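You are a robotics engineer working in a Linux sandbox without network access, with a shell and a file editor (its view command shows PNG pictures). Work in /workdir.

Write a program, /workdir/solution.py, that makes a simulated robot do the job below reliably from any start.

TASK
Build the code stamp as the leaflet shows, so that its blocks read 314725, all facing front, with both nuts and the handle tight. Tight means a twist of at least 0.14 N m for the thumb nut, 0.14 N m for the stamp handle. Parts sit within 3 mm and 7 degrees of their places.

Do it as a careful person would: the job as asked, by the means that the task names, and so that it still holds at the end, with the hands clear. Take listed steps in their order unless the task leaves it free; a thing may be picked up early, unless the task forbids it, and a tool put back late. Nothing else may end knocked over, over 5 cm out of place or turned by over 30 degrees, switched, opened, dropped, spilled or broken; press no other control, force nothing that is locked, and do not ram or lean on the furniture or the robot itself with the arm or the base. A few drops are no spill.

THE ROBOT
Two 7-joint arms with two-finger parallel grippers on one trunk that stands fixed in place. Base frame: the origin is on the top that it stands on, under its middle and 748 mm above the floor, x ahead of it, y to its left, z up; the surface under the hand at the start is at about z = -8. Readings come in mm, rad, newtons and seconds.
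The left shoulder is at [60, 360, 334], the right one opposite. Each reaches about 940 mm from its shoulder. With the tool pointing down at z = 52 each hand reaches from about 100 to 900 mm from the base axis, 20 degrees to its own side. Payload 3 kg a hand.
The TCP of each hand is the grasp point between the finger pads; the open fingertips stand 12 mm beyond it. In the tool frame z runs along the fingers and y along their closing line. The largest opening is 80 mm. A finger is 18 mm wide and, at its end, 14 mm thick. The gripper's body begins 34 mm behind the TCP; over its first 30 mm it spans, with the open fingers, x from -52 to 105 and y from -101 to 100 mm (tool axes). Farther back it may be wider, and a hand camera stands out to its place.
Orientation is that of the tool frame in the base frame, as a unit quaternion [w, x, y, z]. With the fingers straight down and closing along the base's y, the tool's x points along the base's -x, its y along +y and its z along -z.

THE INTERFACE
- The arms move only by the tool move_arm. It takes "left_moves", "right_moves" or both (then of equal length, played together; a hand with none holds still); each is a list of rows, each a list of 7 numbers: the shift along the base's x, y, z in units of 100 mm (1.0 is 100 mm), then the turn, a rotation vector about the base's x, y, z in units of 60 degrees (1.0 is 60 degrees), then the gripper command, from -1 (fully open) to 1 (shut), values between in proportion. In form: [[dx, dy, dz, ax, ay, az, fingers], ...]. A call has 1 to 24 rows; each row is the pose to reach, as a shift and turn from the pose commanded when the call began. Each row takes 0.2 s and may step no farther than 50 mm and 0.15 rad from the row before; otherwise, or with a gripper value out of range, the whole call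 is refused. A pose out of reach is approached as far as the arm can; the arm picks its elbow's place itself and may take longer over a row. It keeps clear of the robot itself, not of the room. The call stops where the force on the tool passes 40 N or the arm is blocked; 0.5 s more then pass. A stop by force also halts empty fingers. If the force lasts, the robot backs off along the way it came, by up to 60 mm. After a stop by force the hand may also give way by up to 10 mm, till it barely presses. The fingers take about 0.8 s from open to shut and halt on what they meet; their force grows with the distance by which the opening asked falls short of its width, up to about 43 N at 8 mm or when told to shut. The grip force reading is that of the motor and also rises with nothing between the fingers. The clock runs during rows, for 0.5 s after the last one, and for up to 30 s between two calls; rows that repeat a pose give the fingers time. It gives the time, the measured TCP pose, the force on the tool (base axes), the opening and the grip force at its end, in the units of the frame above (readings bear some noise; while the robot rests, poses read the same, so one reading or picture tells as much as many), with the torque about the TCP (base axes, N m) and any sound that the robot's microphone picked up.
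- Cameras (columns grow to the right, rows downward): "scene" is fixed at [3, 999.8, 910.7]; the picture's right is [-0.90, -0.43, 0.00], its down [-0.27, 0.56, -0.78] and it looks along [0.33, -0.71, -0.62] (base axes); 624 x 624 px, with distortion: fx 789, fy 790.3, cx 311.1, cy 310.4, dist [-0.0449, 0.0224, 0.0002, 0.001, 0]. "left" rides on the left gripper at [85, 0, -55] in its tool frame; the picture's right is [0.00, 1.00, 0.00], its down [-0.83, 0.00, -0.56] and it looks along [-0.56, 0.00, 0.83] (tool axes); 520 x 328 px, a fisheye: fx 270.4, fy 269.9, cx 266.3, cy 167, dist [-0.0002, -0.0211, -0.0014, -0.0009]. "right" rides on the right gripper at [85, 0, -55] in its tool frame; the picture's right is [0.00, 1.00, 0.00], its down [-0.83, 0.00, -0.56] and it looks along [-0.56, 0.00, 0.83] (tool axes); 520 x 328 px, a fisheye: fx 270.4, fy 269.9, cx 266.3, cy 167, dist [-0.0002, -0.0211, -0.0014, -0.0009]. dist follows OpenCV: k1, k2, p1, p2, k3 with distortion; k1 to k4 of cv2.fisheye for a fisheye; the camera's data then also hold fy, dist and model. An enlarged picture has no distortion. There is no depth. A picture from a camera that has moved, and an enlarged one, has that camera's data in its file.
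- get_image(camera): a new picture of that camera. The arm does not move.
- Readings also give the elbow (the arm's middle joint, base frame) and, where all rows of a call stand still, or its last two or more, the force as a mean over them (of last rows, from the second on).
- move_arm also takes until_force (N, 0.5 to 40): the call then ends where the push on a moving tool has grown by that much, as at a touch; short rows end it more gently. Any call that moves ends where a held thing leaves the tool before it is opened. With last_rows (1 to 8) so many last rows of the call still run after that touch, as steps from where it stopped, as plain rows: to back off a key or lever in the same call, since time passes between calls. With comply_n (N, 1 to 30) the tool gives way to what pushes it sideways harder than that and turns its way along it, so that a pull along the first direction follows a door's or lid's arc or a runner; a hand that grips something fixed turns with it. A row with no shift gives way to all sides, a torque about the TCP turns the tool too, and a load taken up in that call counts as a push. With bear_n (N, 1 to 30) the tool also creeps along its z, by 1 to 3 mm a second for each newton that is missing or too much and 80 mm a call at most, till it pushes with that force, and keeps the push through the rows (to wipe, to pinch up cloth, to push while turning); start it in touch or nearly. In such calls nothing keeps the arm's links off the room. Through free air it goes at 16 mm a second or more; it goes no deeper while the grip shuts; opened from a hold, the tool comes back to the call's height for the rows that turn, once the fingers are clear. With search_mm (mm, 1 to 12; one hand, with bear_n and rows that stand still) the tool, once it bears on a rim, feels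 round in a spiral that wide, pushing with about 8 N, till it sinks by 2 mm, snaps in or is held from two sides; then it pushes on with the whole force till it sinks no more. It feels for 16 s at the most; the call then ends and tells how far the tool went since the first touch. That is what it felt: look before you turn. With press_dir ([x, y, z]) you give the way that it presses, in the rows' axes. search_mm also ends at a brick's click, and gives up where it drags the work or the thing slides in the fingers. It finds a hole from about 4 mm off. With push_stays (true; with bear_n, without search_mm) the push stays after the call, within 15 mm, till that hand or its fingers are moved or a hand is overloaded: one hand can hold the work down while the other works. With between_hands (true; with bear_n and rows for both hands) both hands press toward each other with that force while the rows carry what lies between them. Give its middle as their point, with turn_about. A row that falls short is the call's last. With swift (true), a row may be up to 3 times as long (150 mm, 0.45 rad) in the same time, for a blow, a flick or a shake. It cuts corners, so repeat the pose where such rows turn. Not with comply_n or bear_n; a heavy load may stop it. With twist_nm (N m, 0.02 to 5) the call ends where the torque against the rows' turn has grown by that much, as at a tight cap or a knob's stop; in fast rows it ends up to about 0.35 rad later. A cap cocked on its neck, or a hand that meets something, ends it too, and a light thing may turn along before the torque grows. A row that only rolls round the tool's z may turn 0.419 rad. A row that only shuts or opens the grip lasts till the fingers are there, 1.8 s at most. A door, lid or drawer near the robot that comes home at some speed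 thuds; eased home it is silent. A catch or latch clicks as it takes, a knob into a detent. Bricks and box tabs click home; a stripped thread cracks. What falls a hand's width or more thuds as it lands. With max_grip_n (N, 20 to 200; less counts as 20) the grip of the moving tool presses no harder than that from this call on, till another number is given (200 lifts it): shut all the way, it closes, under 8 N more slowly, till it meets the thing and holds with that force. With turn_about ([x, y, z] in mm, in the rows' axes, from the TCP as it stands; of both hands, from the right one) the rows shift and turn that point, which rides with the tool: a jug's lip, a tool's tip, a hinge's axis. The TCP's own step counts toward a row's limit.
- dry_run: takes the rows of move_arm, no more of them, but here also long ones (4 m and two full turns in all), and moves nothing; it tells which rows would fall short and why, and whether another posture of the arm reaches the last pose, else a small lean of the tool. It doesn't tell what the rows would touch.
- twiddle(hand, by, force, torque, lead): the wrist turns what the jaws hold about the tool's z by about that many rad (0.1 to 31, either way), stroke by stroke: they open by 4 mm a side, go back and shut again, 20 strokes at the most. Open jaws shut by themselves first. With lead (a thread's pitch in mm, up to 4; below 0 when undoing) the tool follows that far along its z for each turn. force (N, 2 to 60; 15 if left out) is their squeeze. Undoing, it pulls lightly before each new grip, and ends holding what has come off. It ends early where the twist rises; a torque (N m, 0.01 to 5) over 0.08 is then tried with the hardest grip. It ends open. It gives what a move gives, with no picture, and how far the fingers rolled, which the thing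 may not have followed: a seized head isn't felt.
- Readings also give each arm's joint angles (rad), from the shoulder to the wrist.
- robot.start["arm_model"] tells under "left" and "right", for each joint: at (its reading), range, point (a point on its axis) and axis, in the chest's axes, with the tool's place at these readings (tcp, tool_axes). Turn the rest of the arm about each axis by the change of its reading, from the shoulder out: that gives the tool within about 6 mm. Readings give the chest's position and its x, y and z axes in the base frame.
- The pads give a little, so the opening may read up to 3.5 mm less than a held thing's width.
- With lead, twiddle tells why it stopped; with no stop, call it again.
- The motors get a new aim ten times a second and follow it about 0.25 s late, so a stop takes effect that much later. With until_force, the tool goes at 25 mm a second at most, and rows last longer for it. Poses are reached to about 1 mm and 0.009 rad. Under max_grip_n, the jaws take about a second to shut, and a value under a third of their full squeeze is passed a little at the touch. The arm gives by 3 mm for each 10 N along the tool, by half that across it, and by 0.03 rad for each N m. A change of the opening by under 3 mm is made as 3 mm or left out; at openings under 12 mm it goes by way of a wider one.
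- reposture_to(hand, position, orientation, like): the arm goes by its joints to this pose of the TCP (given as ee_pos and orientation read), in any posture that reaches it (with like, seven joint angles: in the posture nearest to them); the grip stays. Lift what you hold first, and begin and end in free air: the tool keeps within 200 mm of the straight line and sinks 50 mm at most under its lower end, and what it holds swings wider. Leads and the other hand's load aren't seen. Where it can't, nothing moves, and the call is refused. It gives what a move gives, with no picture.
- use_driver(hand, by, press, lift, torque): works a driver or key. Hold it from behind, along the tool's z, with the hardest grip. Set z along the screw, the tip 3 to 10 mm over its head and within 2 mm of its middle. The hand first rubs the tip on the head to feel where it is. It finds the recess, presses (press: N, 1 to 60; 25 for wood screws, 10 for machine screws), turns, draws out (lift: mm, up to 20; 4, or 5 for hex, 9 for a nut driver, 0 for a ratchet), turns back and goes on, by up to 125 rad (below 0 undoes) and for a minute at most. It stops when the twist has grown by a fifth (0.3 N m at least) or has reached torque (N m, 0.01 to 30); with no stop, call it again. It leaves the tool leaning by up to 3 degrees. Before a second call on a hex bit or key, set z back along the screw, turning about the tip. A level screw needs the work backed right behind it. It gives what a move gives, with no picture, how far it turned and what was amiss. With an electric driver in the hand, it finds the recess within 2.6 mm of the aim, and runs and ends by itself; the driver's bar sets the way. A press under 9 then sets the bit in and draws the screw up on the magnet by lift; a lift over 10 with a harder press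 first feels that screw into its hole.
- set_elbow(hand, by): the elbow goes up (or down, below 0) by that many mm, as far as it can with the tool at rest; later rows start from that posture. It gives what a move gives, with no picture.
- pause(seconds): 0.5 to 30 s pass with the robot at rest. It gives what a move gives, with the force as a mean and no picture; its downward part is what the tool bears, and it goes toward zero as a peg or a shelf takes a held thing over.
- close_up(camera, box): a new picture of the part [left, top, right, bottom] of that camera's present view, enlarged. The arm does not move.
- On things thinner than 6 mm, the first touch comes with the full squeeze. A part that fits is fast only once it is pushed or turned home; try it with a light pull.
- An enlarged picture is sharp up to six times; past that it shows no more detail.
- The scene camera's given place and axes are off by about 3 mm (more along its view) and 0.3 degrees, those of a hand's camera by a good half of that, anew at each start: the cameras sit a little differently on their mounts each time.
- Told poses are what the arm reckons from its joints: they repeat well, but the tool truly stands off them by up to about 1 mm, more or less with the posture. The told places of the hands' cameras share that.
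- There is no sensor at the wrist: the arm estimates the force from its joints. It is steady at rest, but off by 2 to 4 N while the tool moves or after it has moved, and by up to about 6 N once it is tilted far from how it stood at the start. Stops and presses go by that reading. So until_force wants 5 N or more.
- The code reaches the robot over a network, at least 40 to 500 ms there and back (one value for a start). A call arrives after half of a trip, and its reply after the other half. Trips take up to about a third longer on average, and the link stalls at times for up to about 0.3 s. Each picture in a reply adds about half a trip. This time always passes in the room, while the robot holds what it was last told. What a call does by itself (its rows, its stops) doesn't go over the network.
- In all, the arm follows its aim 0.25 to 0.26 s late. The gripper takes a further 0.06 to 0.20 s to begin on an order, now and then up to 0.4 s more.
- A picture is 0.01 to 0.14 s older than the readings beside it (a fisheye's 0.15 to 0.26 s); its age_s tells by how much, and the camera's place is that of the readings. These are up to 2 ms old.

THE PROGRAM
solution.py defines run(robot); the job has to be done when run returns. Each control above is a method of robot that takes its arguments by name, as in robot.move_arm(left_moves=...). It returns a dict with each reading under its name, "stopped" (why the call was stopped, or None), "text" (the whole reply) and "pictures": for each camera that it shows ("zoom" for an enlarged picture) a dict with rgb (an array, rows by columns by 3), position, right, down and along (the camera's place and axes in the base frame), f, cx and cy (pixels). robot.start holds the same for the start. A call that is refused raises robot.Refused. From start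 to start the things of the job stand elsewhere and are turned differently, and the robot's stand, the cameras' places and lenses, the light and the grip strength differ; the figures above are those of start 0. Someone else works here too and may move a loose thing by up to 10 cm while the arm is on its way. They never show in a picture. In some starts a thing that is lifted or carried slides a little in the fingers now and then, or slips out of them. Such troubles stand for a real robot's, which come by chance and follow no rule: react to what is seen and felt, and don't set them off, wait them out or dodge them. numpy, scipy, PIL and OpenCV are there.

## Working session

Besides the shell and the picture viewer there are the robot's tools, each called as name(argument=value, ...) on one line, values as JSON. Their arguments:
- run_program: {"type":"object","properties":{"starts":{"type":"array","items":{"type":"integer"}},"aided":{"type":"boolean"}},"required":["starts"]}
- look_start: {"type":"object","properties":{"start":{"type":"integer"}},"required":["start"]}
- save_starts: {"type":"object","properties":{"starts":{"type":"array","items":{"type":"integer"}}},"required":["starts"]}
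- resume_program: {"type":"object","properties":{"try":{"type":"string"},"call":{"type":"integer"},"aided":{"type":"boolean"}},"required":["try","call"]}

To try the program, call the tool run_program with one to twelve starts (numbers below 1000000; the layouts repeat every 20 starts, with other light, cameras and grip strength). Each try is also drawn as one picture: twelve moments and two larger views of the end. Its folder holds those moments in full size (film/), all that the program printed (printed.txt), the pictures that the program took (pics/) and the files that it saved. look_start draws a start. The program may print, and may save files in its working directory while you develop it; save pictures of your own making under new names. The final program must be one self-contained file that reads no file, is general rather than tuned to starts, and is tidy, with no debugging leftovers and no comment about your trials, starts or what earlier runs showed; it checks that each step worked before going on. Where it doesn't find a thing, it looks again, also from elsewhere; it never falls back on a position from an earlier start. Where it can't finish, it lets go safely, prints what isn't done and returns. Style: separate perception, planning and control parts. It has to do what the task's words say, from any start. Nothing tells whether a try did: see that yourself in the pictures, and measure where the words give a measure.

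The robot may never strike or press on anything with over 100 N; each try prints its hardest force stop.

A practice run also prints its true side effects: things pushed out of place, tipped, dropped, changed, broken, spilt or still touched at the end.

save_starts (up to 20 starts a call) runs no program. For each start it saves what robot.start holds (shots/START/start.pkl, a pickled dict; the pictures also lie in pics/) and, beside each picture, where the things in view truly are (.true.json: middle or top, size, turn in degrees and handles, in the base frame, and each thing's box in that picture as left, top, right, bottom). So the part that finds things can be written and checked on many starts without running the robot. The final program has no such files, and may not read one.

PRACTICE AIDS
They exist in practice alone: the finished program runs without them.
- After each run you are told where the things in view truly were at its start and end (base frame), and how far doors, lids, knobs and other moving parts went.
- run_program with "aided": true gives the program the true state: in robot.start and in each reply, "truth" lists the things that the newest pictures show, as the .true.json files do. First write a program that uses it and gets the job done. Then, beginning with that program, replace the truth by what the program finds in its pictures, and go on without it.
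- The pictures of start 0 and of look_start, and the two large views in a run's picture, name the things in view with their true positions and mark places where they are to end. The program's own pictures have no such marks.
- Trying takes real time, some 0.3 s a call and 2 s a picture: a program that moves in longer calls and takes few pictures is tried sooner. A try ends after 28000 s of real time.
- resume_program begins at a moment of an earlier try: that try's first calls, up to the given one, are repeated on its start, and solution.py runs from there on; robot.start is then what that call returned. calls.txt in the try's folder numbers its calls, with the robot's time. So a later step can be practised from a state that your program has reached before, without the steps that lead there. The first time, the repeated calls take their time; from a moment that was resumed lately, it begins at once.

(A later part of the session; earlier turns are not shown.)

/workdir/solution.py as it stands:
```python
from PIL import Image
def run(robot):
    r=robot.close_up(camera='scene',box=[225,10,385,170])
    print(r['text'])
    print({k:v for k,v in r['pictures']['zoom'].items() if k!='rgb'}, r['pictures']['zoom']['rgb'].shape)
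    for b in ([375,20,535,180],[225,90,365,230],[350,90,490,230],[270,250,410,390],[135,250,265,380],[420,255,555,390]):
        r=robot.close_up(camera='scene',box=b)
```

View /tmp/m1.png

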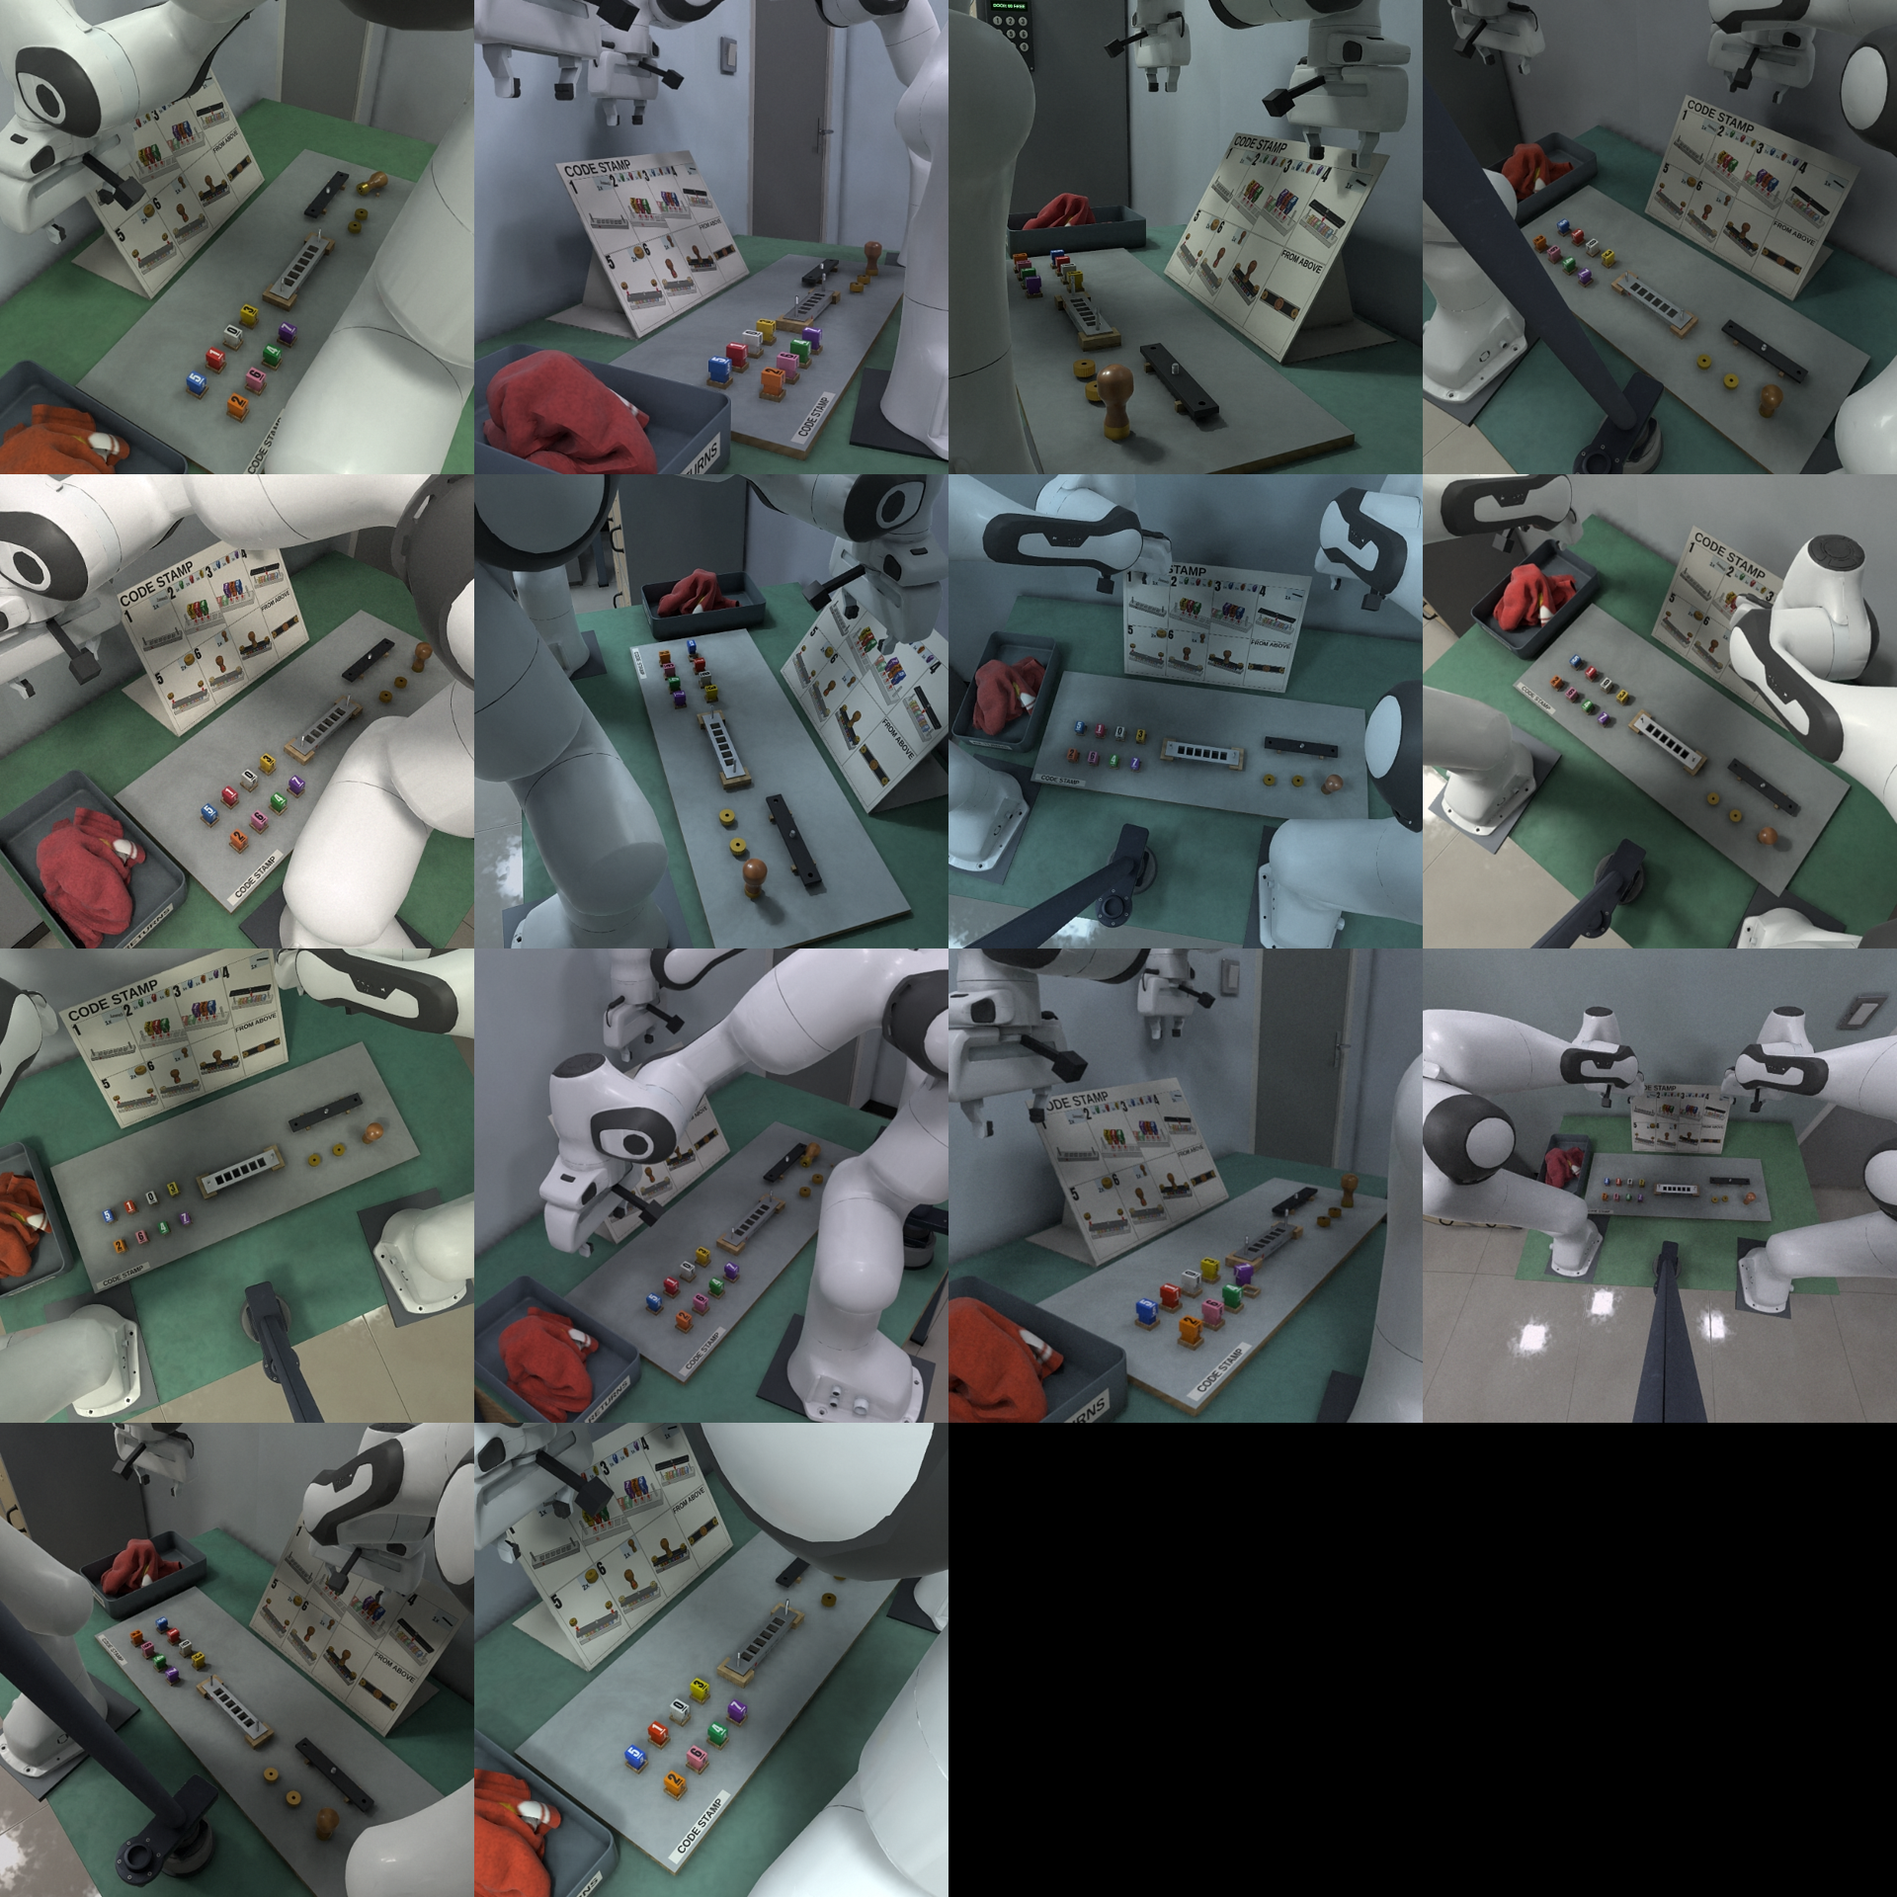

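run_program(starts=[4], aided=true)

```text
start 4: the program ran to its end; ended at 2 s after 7 calls; force stops 0; side effects: none; picture: runs/002_start4/film.png
truly, at the start (base frame, mm): number one block middle [272.0, 182.0, 25.0], turned -85.0 degrees; number two block middle [198.0, 226.0, 25.0], turned -85.0 degrees; number three block middle [280.0, 82.0, 25.0], turned -85.0 degrees; number four block middle [206.0, 126.0, 25.0], turned -85.0 degrees; number five block middle [268.0, 232.0, 25.0], turned -85.0 degrees; number seven block middle [211.0, 76.0, 25.0], turned -85.0 degrees; back plate middle [343.0, -294.0, 29.0], turned -85.0 degrees; thumb nut middle [247.0, -232.0, 17.0], turned -85.0 degrees; thumb nut middle [252.0, -292.0, 17.0], turned -85.0 degrees; stamp handle middle [258.0, -366.0, 45.0], turned -85.0 degrees; leaflet middle [573.0, -52.0, 130.0], turned -85.0 degrees; number zero block middle [276.0, 132.0, 25.0], turned -85.0 degrees
truly, at the end (base frame, mm): number one block middle [272.0, 182.0, 25.0], turned -85.0 degrees; number two block middle [198.0, 226.0, 25.0], turned -85.0 degrees; number three block middle [280.0, 82.0, 25.0], turned -85.0 degrees; number four block middle [206.0, 126.0, 25.0], turned -85.0 degrees; number five block middle [268.0, 232.0, 25.0], turned -85.0 degrees; number seven block middle [211.0, 76.0, 25.0], turned -85.0 degrees; back plate middle [343.0, -294.0, 29.0], turned -85.0 degrees; thumb nut middle [247.0, -232.0, 17.0], turned -85.0 degrees; thumb nut middle [252.0, -292.0, 17.0], turned -85.0 degrees; stamp handle middle [258.0, -366.0, 45.0], turned -85.0 degrees; leaflet middle [573.0, -52.0, 130.0], turned -85.0 degrees; number zero block middle [276.0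, 132.0, 25.0], turned -85.0 degrees
3.84 times; it has an f, cx and cy of its own
{'position': array([  68.3,  -61.9, 1024.9]), 'right': array([ 0.1805, -0.9836,  0.    ]), 'down': array([-0.9633, -0.1768, -0.2021]), 'along': array([ 0.1988,  0.0365, -0.9794]), 'f': 2402.4, 'cx': 336.2, 'cy': 1163.1, 'age_s': 0.038} (624, 624, 3)
```

```bash
cd /workdir; ls runs/002_start4 runs/002_start4/pics; cat runs/002_start4/calls.txt; python3 -c "
from PIL import Image
import glob
fs=sorted(glob.glob('runs/002_start4/pics/*zoom*.png'))
print(fs)
im=Image.new('RGB',(624*2,624*2))
for i,f in enumerate(fs[:4]): im.paste(Image.open(f),(624*(i%2),624*(i//2)))
im.save('/tmp/a.png')
im=Image.new('RGB',(624*3,624))
for i,f in enumerate(fs[4:]): im.paste(Image.open(f),(624*i,0))
im.save('/tmp/b.png')
"
```

```text
runs/002_start4:
calls.txt
film
film.png
pics
printed.txt
solution.py

runs/002_start4/pics:
000_left.json
000_left.png
000_right.json
000_right.png
000_scene.json
000_scene.png
001_zoom.json
001_zoom.png
002_zoom.json
002_zoom.png
003_zoom.json
003_zoom.png
004_zoom.json
004_zoom.png
005_zoom.json
005_zoom.png
006_zoom.json
006_zoom.png
007_zoom.json
007_zoom.png
1 0.1 s close_up
2 0.4 s close_up
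3 0.6 s close_up
4 0.9 s close_up
5 1.2 s close_up
6 1.4 s close_up
7 1.7 s close_up
['runs/002_start4/pics/001_zoom.png', 'runs/002_start4/pics/002_zoom.png', 'runs/002_start4/pics/003_zoom.png', 'runs/002_start4/pics/004_zoom.png', 'runs/002_start4/pics/005_zoom.png', 'runs/002_start4/pics/006_zoom.png', 'runs/002_start4/pics/007_zoom.png']
```

View /tmp/a.png

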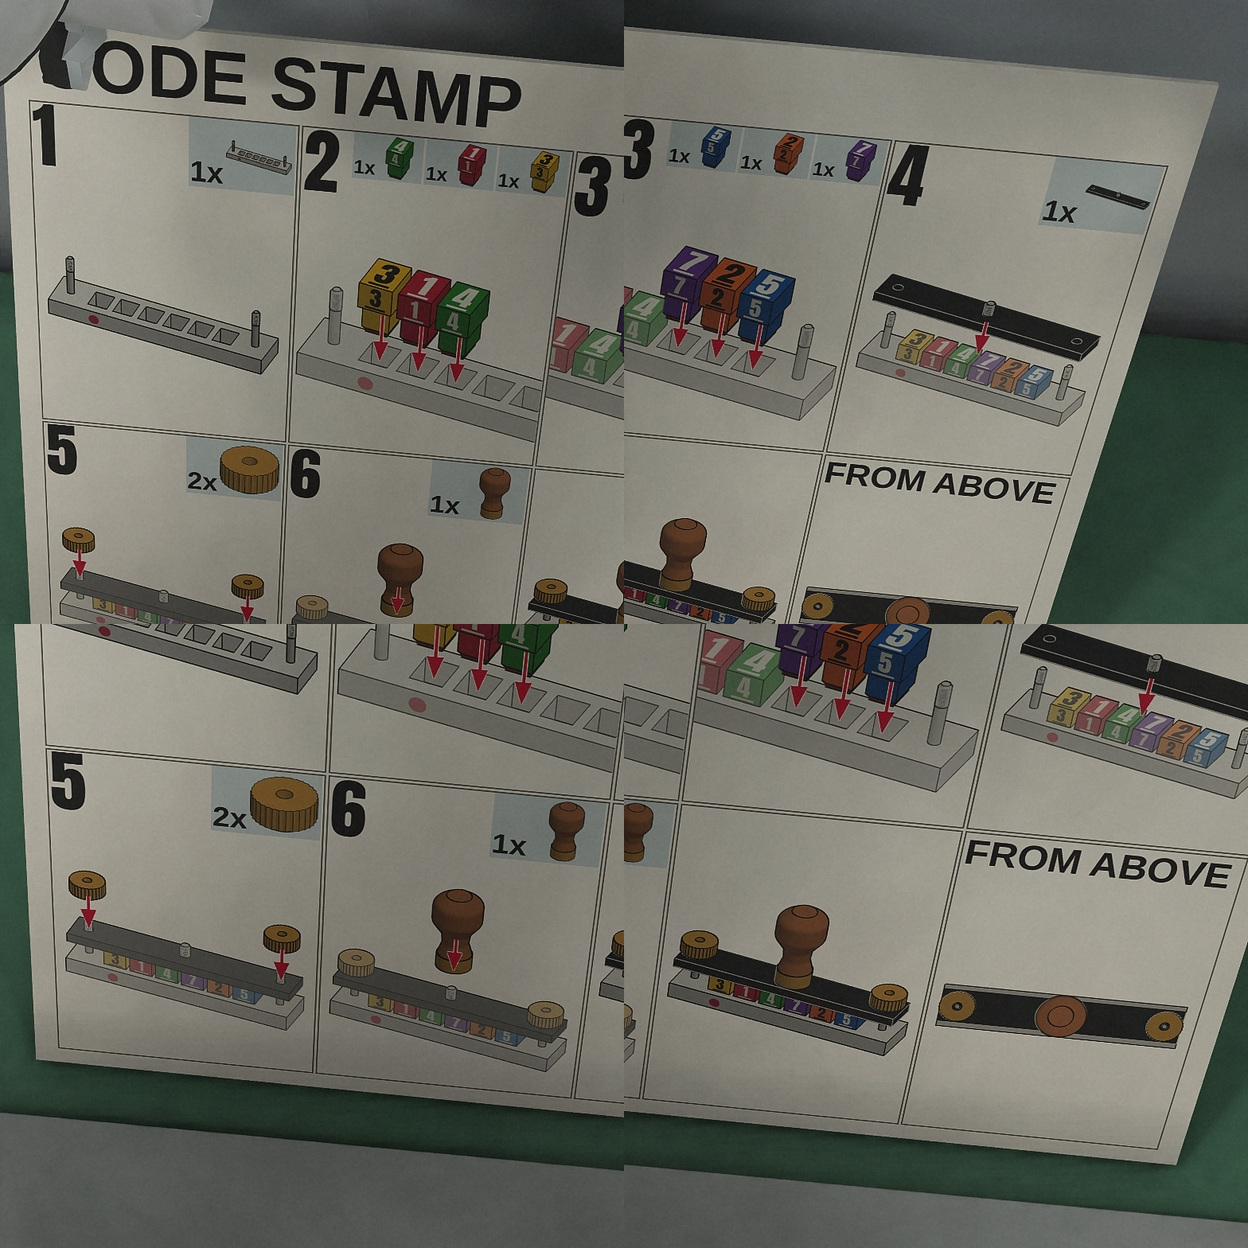

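View /tmp/b.png

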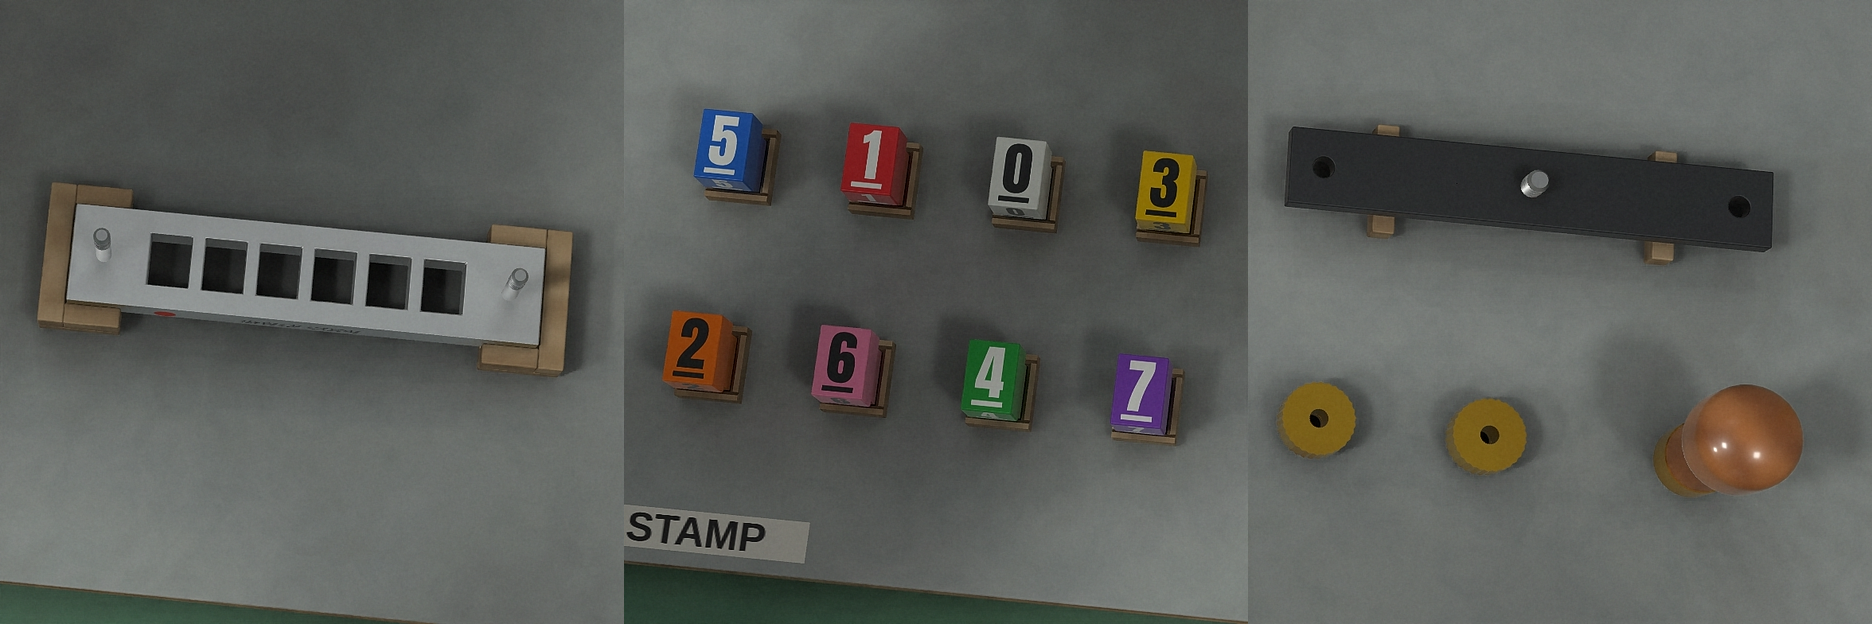

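View /workdir/runs/002_start4/film.png

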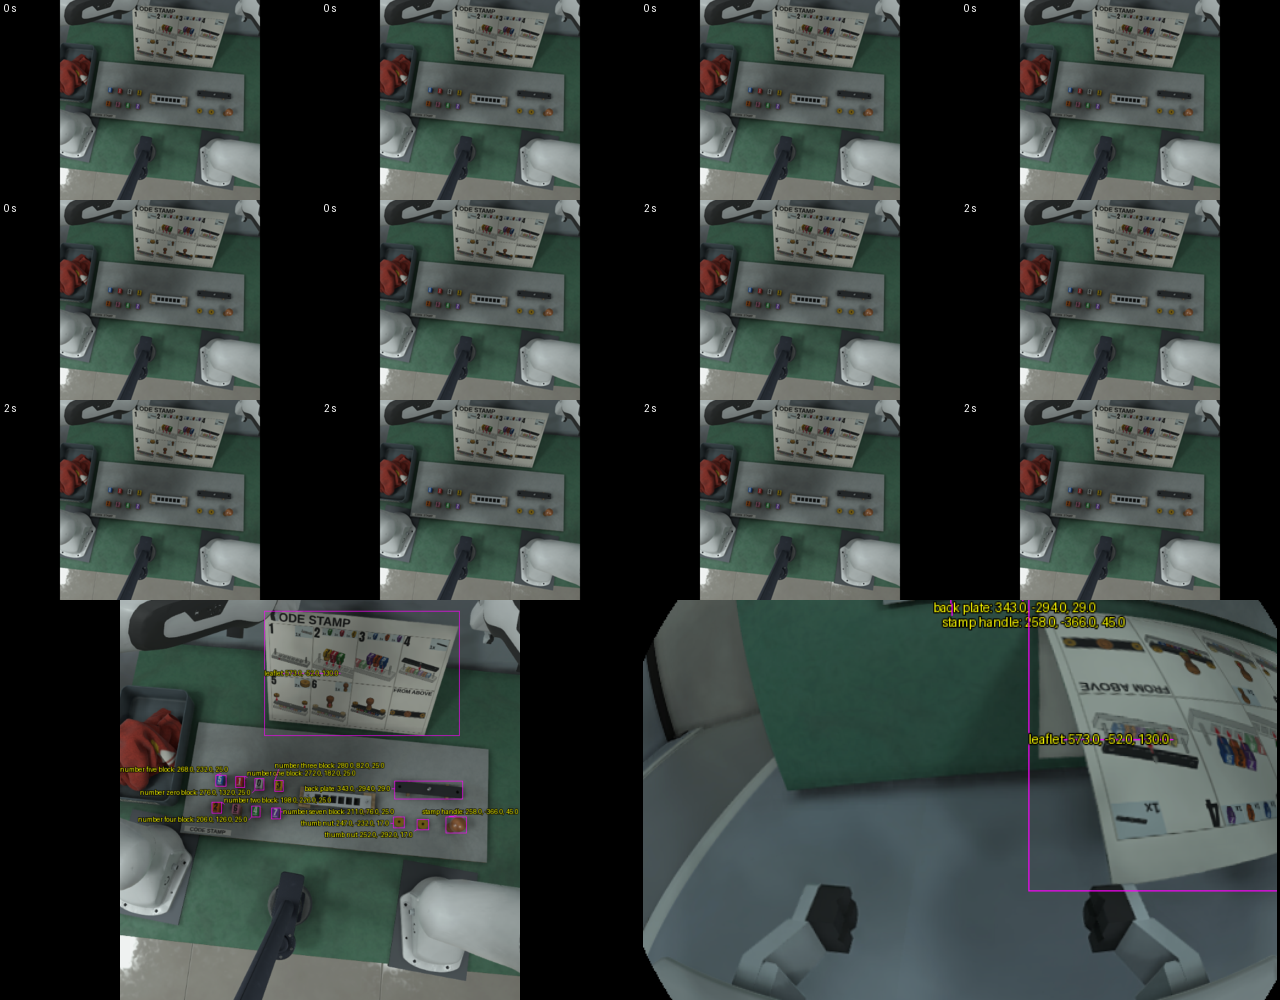

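```bash
mkdir -p /workdir/dev; cd /workdir; cat > dev/base.py <<'E'
import numpy as np, time, pickle
from scipy.spatial.transform import Rotation as Rot
R0=np.diag([-1.,1,-1])
def Rz(a): return Rot.from_euler('z',a,degrees=True).as_matrix()
def Ry(a): return Rot.from_euler('y',a,degrees=True).as_matrix()
def Rx(a): return Rot.from_euler('x',a,degrees=True).as_matrix()
def q2R(q): return Rot.from_quat([q[1],q[2],q[3],q[0]]).as_matrix()
class B:
    def __init__(s,robot):
        s.robot=robot; s.r=robot.start; s.g={'left':-1,'right':-1}; s.log=[]
    def pose(s,h): return np.array(s.r[h+'_ee_pos']), q2R(s.r[h+'_orientation'])
    def go(s,h,p,R,g=None,step=40,**kw):
        if g is not None: s.g[h]=g
        while True:
            p0,Ra=s.pose(h)
            d=np.array(p)-p0; w=Rot.from_matrix(R@Ra.T).as_rotvec()
            n=int(max(np.ceil(np.linalg.norm(d)/step),np.ceil(np.linalg.norm(w)/0.14),1))
            m=min(n,24)
            rows=[list(d*(i+1)/n/100)+list(w*(i+1)/n/(np.pi/3))+[s.g[h]] for i in range(m)]
            t=time.time()
            s.r=s.robot.move_arm(**{h+'_moves':[[float(x) for x in r] for r in rows]},**kw)
            print('go',h,np.round(p,1),'->',s.r[h+'_ee_pos'],'rot err',np.round(np.degrees(Rot.from_matrix(R@s.pose(h)[1].T).as_rotvec()),2),s.r['stopped'],list(s.r['pictures']),'%.1fs'%(time.time()-t),s.r[h+'_joint angles'],s.r[h+'_ft_force'],s.r[h+'_finger_gap'])
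            if m==n or s.r['stopped']: return s.r
    def shot(s,h,box=None,tag=''):
        r=s.robot.close_up(camera=h,box=box) if box else s.robot.get_image(camera=h)
        pic=r['pictures']['zoom' if box else h]
        s.log.append(dict(pic=pic,hand=h,tag=tag,pose=s.pose(h) if h!='scene' else None,box=box))
        return pic
    def save(s): pickle.dump(s.log,open('log.pkl','wb'))
E
cat dev/base.py > solution.py; cat >> solution.py <<'E'
def run(robot):
    b=B(robot)
    print([t['name'] for t in robot.start['truth']])
    O=np.array([277.,-69,9.]); yaw=5
    def W(u,v,z): return O+Rz(yaw)@np.array([v,-u,z])
    b.go('left',W(0,0,300),Rz(yaw)@R0)
    print(b.r['text']); print(b.r.keys())
    print(b.r['truth'])
    b.go('left',W(0,0,200),Rz(yaw)@R0)
    p=b.shot('left',None,'frame')
    p=b.shot('left',[160,20,360,160],'frame'); print({k:v for k,v in p.items() if k!='rgb'},p['rgb'].shape)
    b.go('left',W(0,0,110),Rz(yaw)@R0)
    p=b.shot('left',[110,60,420,260],'frame'); print({k:v for k,v in p.items() if k!='rgb'},p['rgb'].shape)
    b.go('left',W(0,0,110),Rz(yaw-90)@R0)
    p=b.shot('left',[110,0,420,310],'frame'); print({k:v for k,v in p.items() if k!='rgb'},p['rgb'].shape)
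    b.go('left',W(-150,20,110),Rz(yaw-90)@R0)
    p=b.shot('left',[216,110,316,210],'three'); print({k:v for k,v in p.items() if k!='rgb'},p['rgb'].shape)
    b.go('left',W(-150,20,24),Rz(yaw-90)@R0,g=-0.1)
    b.shot('scene',[200,270,280,350])
    b.go('left',W(-150,20,24),Rz(yaw-90)@R0,g=1)
    print(b.r['text'])
    b.go('left',W(-150,20,100),Rz(yaw-90)@R0,g=1)
    print(b.r['text'])
    p=b.shot('left',[206,200,326,320],'held'); print({k:v for k,v in p.items() if k!='rgb'},p['rgb'].shape)
    b.save()
E
```

```text
(no output)
```

run_program(starts=[4], aided=true)

```text
start 4: the program ran to its end; ended at 16 s after 15 calls; force stops 0; side effects: none; picture: runs/003_start4/film.png
truly, at the start (base frame, mm): number one block middle [272.0, 182.0, 25.0], turned -85.0 degrees; number two block middle [198.0, 226.0, 25.0], turned -85.0 degrees; number three block middle [280.0, 82.0, 25.0], turned -85.0 degrees; number four block middle [206.0, 126.0, 25.0], turned -85.0 degrees; number five block middle [268.0, 232.0, 25.0], turned -85.0 degrees; number seven block middle [211.0, 76.0, 25.0], turned -85.0 degrees; back plate middle [343.0, -294.0, 29.0], turned -85.0 degrees; thumb nut middle [247.0, -232.0, 17.0], turned -85.0 degrees; thumb nut middle [252.0, -292.0, 17.0], turned -85.0 degrees; stamp handle middle [258.0, -366.0, 45.0], turned -85.0 degrees; leaflet middle [573.0, -52.0, 130.0], turned -85.0 degrees; number zero block middle [276.0, 132.0, 25.0], turned -85.0 degrees
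truly, at the end (base frame, mm): number one block middle [272.0, 182.0, 25.0], turned -85.0 degrees; number two block middle [198.0, 226.0, 25.0], turned -85.0 degrees; number three block middle [281.0, 69.0, 23.0], turned 95.0 degrees; number four block middle [206.0, 126.0, 25.0], turned -85.0 degrees; number five block middle [268.0, 232.0, 25.0], turned -85.0 degrees; number seven block middle [211.0, 76.0, 25.0], turned -85.0 degrees; back plate middle [343.0, -294.0, 29.0], turned -85.0 degrees; thumb nut middle [247.0, -232.0, 17.0], turned -85.0 degrees; thumb nut middle [252.0, -292.0, 17.0], turned -85.0 degrees; stamp handle middle [258.0, -366.0, 45.0], turned -85.0 degrees; number zero block middle [276.0, 132.0, 25.0], turned -85.0 degrees; number six block middle [202.0, 176.0, 25.0], turned -85.0 degrees; stamp frame middle [273.0, -69.0, 38.0], turned -85.0 degrees; stamp kit board middle [303.0, -66.0, 11.0], turned -85.0 degrees; leaflet middle [573.0, -52.0, 130.0], turned -85.0 degrees; returns basket middle [326.0, 437.0, 30.0], turned -85.0 degrees
 174.3]), 'right': array([ 0.996 ,  0.0893, -0.0044]), 'down': array([ 0.0763, -0.8244,  0.561 ]), 'along': array([ 0.0465, -0.5591, -0.8279]), 'f': 1367.7, 'cx': 261.5, 'cy': 296.8, 'age_s': 0.184} (520, 520, 3)
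go left [283.9  82.2  33. ] -> [284.3, 81.8, 32.2] rot err [-0.15 -0.33 -0.19] None [] 0.9s [0.407, 0.298, 0.311, 2.761, -0.731, 0.133, -0.051] [0.4, -1.5, 1.3] 44.0
go left [283.9  82.2  33. ] -> [283.6, 81.5, 33.8] rot err [0.31 0.34 0.38] None [] 1.4s [0.429, 0.293, 0.284, 2.766, -0.759, 0.117, -0.033] [-0.3, -1.2, 1.3] 24.8
clock: 14.0
left_ee_pos: [283.6, 81.5, 33.8]
left_orientation: [0.004, 0.678, 0.735, 0.0]
left_ft_force: [-0.3, -1.2, 1.3]
left_ft_torque: [0.19, -0.1, 0.0]
left_finger_gap: 24.8
left_finger_force: 28.7
left_joint angles: [0.429, 0.293, 0.284, 2.766, -0.759, 0.117, -0.033]
left_elbow: [202.0, 269.0, 613.8]
right_ee_pos: [579.6, -347.6, 332.6]
right_orientation: [0.0, 0.0, 1.0, 0.0]
right_ft_force: [-0.1, 0.2, 0.4]
right_ft_torque: [-0.06, -0.04, -0.06]
right_finger_gap: 79.9
right_finger_force: 0.1
right_joint angles: [0.033, -0.082, -0.009, 2.164, -0.002, 1.059, 0.024]
right_elbow: [116.0, -359.0, 656.1]
left joints allow a turn about the tool's z of: [4.014, -3.491]
chest position: [0.0, -0.1, 334.1]
chest axes: [[1.0, 0.0, 0.0], [0.0, 1.0, 0.0], [0.0, 0.0, 1.0]]
go left [283.9  82.2 109. ] -> [283.6, 82.7, 109.5] rot err [-0.25  0.23 -0.11] None [] 1.1s [0.08, -0.072, 0.855, 2.862, 0.15, 0.33, -0.689] [-0.1, 0.1, 0.5] 19.7
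clock: 15.2
left_ee_pos: [283.6, 82.7, 109.5]
left_orientation: [0.0, 0.675, 0.738, 0.003]
left_ft_force: [-0.1, 0.1, 0.5]
left_ft_torque: [0.0, -0.13, -0.05]
left_finger_gap: 19.7
left_finger_force: 0.0
left_joint angles: [0.08, -0.072, 0.855, 2.862, 0.15, 0.33, -0.689]
left_elbow: [86.2, 294.9, 653.0]
right_ee_pos: [579.7, -347.4, 332.5]
right_orientation: [0.0, 0.0, 1.0, 0.0]
right_ft_force: [0.1, 0.4, 0.2]
right_ft_torque: [-0.11, 0.0, -0.09]
right_finger_gap: 79.9
right_finger_force: 0.0
right_joint angles: [0.033, -0.082, -0.009, 2.164, 0.0, 1.059, 0.024]
right_elbow: [117.1, -358.7, 656.1]
left joints allow a turn about the tool's z of: [2.967, -3.491]
chest position: [0.0, -0.1, 334.1]
chest axes: [[1.0, 0.0001, 0.0], [-0.0001, 1.0, 0.0], [0.0, 0.0, 1.0]]
{'position': array([275.9, 167.2, 164.6]), 'right': array([0.9959, 0.0902, 0.0043]), 'down': array([ 0.0724, -0.8261,  0.5589]), 'along': array([ 0.054 , -0.5563, -0.8292]), 'f': 983.5, 'cx': 261.0, 'cy': -121.1, 'age_s': 0.163} (520, 520, 3)
```

```bash
cd /workdir; cut -c1-420 runs/003_start4/printed.txt | grep -v '^right_\|^chest\|^left_' | head -30; ls runs/003_start4 runs/003_start4/pics; cat runs/003_start4/calls.txt; cat > dev/mont.py <<'E'
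import sys
from PIL import Image
def mont(fs,out,cols=3,size=None):
    ims=[Image.open(f).convert('RGB') if isinstance(f,str) else Image.fromarray(f) for f in fs]
    if size: ims=[i.resize((size,int(i.height*size/i.width))) for i in ims]
    w=max(i.width for i in ims);h=max(i.height for i in ims)
    cols=min(cols,len(ims))
    im=Image.new('RGB',(w*cols,h*((len(ims)+cols-1)//cols)))
    for k,i in enumerate(ims): im.paste(i,(w*(k%cols),h*(k//cols)))
    im.save(out)
if __name__=='__main__':
    mont(sys.argv[3:],sys.argv[1],int(sys.argv[2]))
E
python3 dev/mont.py /tmp/a.png 3 $(ls runs/003_start4/pics/*.png | grep -v /000)
```

```text
['number one block', 'number two block', 'number three block', 'number four block', 'number five block', 'number seven block', 'back plate', 'thumb nut', 'thumb nut', 'stamp handle', 'leaflet', 'number zero block']
go left [277. -69. 309.] -> [276.3, -69.4, 308.9] rot err [ 0.11  0.   -0.27] None [] 1.3s [0.546, -0.202, 0.541, 2.328, 0.126, 0.99, 1.1] [-0.5, -1.2, 1.0] 79.9
clock: 2.6
left joints allow a turn about the tool's z of: [4.712, -1.571]
dict_keys(['stopped', 'text', 'clock', 'left_ee_pos', 'left_orientation', 'left_ft_force', 'left_ft_torque', 'left_finger_gap', 'left_finger_force', 'left_joint angles', 'left_elbow', 'right_ee_pos', 'right_orientation', 'right_ft_force', 'right_ft_torque', 'right_finger_gap', 'right_finger_force', 'right_joint angles', 'right_elbow', "left joints allow a turn about the tool's z of", 'chest position', 'chest axes', '
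[{'name': 'number one block', 'centre': [272.0, 182.0, 25.0], 'size': [17.0, 24.0, 32.0], 'yaw': -85.0, 'tilt': 0, 'foot_top_z': [9.0, 41.0]}, {'name': 'number two block', 'centre': [198.0, 226.0, 25.0], 'size': [17.0, 24.0, 32.0], 'yaw': -85.0, 'tilt': 0, 'foot_top_z': [9.0, 41.0]}, {'name': 'number three block', 'centre': [280.0, 82.0, 25.0], 'size': [17.0, 24.0, 32.0], 'yaw': -85.0, 'tilt': 0, 'foot_top_z': [9.0, 
go left [277. -69. 209.] -> [277.7, -68.5, 209.0] rot err [-0.01  0.23  0.19] None [] 0.7s [0.529, -0.017, 0.574, 2.438, 0.01, 0.716, 1.178] [0.8, -0.8, 0.3] 79.9
{'position': array([192.8, -75.4, 264.3]), 'right': array([-8.410e-02,  9.965e-01,  3.000e-04]), 'down': array([0.822 , 0.0692, 0.5653]), 'along': array([ 0.5632,  0.0478, -0.825 ]), 'f': 594.6, 'cx': 278.2, 'cy': 460.4, 'age_s': 0.158} (520, 520, 3)
go left [277. -69. 119.] -> [277.0, -69.7, 118.7] rot err [-0.12  0.11  0.07] None [] 0.7s [0.562, 0.229, 0.513, 2.457, -0.239, 0.497, 1.36] [0.6, -0.6, 1.2] 79.9
{'position': array([192.3, -76.6, 173.9]), 'right': array([-0.0846,  0.9964,  0.0032]), 'down': array([0.8232, 0.0681, 0.5637]), 'along': array([ 0.5614,  0.0503, -0.826 ]), 'f': 374.8, 'cx': 262.7, 'cy': 273.0, 'age_s': 0.188} (520, 520, 3)
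go left [277. -69. 119.] -> [276.7, -68.8, 119.2] rot err [-0.33  0.15  0.06] None [] 1.6s [0.314, 0.272, 0.745, 2.45, -0.384, 0.524, -0.105] [0.3, -0.2, 0.2] 79.9
{'position': array([269.1,  15.5, 174.7]), 'right': array([0.996 , 0.0891, 0.003 ]), 'down': array([ 0.0723, -0.8274,  0.5569]), 'along': array([ 0.052 , -0.5545, -0.8305]), 'f': 333.5, 'cx': 262.8, 'cy': 286.5, 'age_s': 0.174} (520, 520, 3)
go left [283.9  82.2 119. ] -> [284.0, 83.5, 119.0] rot err [ 0.09 -0.24 -0.11] None [] 0.8s [0.133, -0.12, 0.819, 2.861, 0.257, 0.375, -0.773] [1.2, -0.3, 0.4] 79.9
{'position': array([276.9, 167.8, 174.3]), 'right': array([ 0.996 ,  0.0893, -0.0044]), 'down': array([ 0.0763, -0.8244,  0.561 ]), 'along': array([ 0.0465, -0.5591, -0.8279]), 'f': 1367.7, 'cx': 261.5, 'cy': 296.8, 'age_s': 0.184} (520, 520, 3)
go left [283.9  82.2  33. ] -> [284.3, 81.8, 32.2] rot err [-0.15 -0.33 -0.19] None [] 0.9s [0.407, 0.298, 0.311, 2.761, -0.731, 0.133, -0.051] [0.4, -1.5, 1.3] 44.0
go left [283.9  82.2  33. ] -> [283.6, 81.5, 33.8] rot err [0.31 0.34 0.38] None [] 1.4s [0.429, 0.293, 0.284, 2.766, -0.759, 0.117, -0.033] [-0.3, -1.2, 1.3] 24.8
clock: 14.0
left joints allow a turn about the tool's z of: [4.014, -3.491]
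go left [283.9  82.2 109. ] -> [283.6, 82.7, 109.5] rot err [-0.25  0.23 -0.11] None [] 1.1s [0.08, -0.072, 0.855, 2.862, 0.15, 0.33, -0.689] [-0.1, 0.1, 0.5] 19.7
clock: 15.2
left joints allow a turn about the tool's z of: [2.967, -3.491]
{'position': array([275.9, 167.2, 164.6]), 'right': array([0.9959, 0.0902, 0.0043]), 'down': array([ 0.0724, -0.8261,  0.5589]), 'along': array([ 0.054 , -0.5563, -0.8292]), 'f': 983.5, 'cx': 261.0, 'cy': -121.1, 'age_s': 0.163} (520, 520, 3)
runs/003_start4:
calls.txt
film
film.png
log.pkl
pics
printed.txt
solution.py

runs/003_start4/pics:
000_left.json
000_left.png
000_right.json
000_right.png
000_scene.json
000_scene.png
003_left.json
003_left.png
004_zoom.json
004_zoom.png
007_zoom.json
007_zoom.png
009_zoom.json
009_zoom.png
012_zoom.json
012_zoom.png
014_zoom.json
014_zoom.png
017_zoom.json
017_zoom.png
1 2.6 s move_arm
2 3.9 s move_arm
3 4.0 s get_image
4 4.3 s close_up
5 5.7 s move_arm
6 5.8 s close_up
7 9.0 s move_arm
8 9.2 s close_up
9 10.8 s move_arm
10 11.0 s close_up
11 12.4 s move_arm
12 12.6 s close_up
13 14.0 s move_arm
14 15.2 s move_arm
15 15.4 s close_up
```

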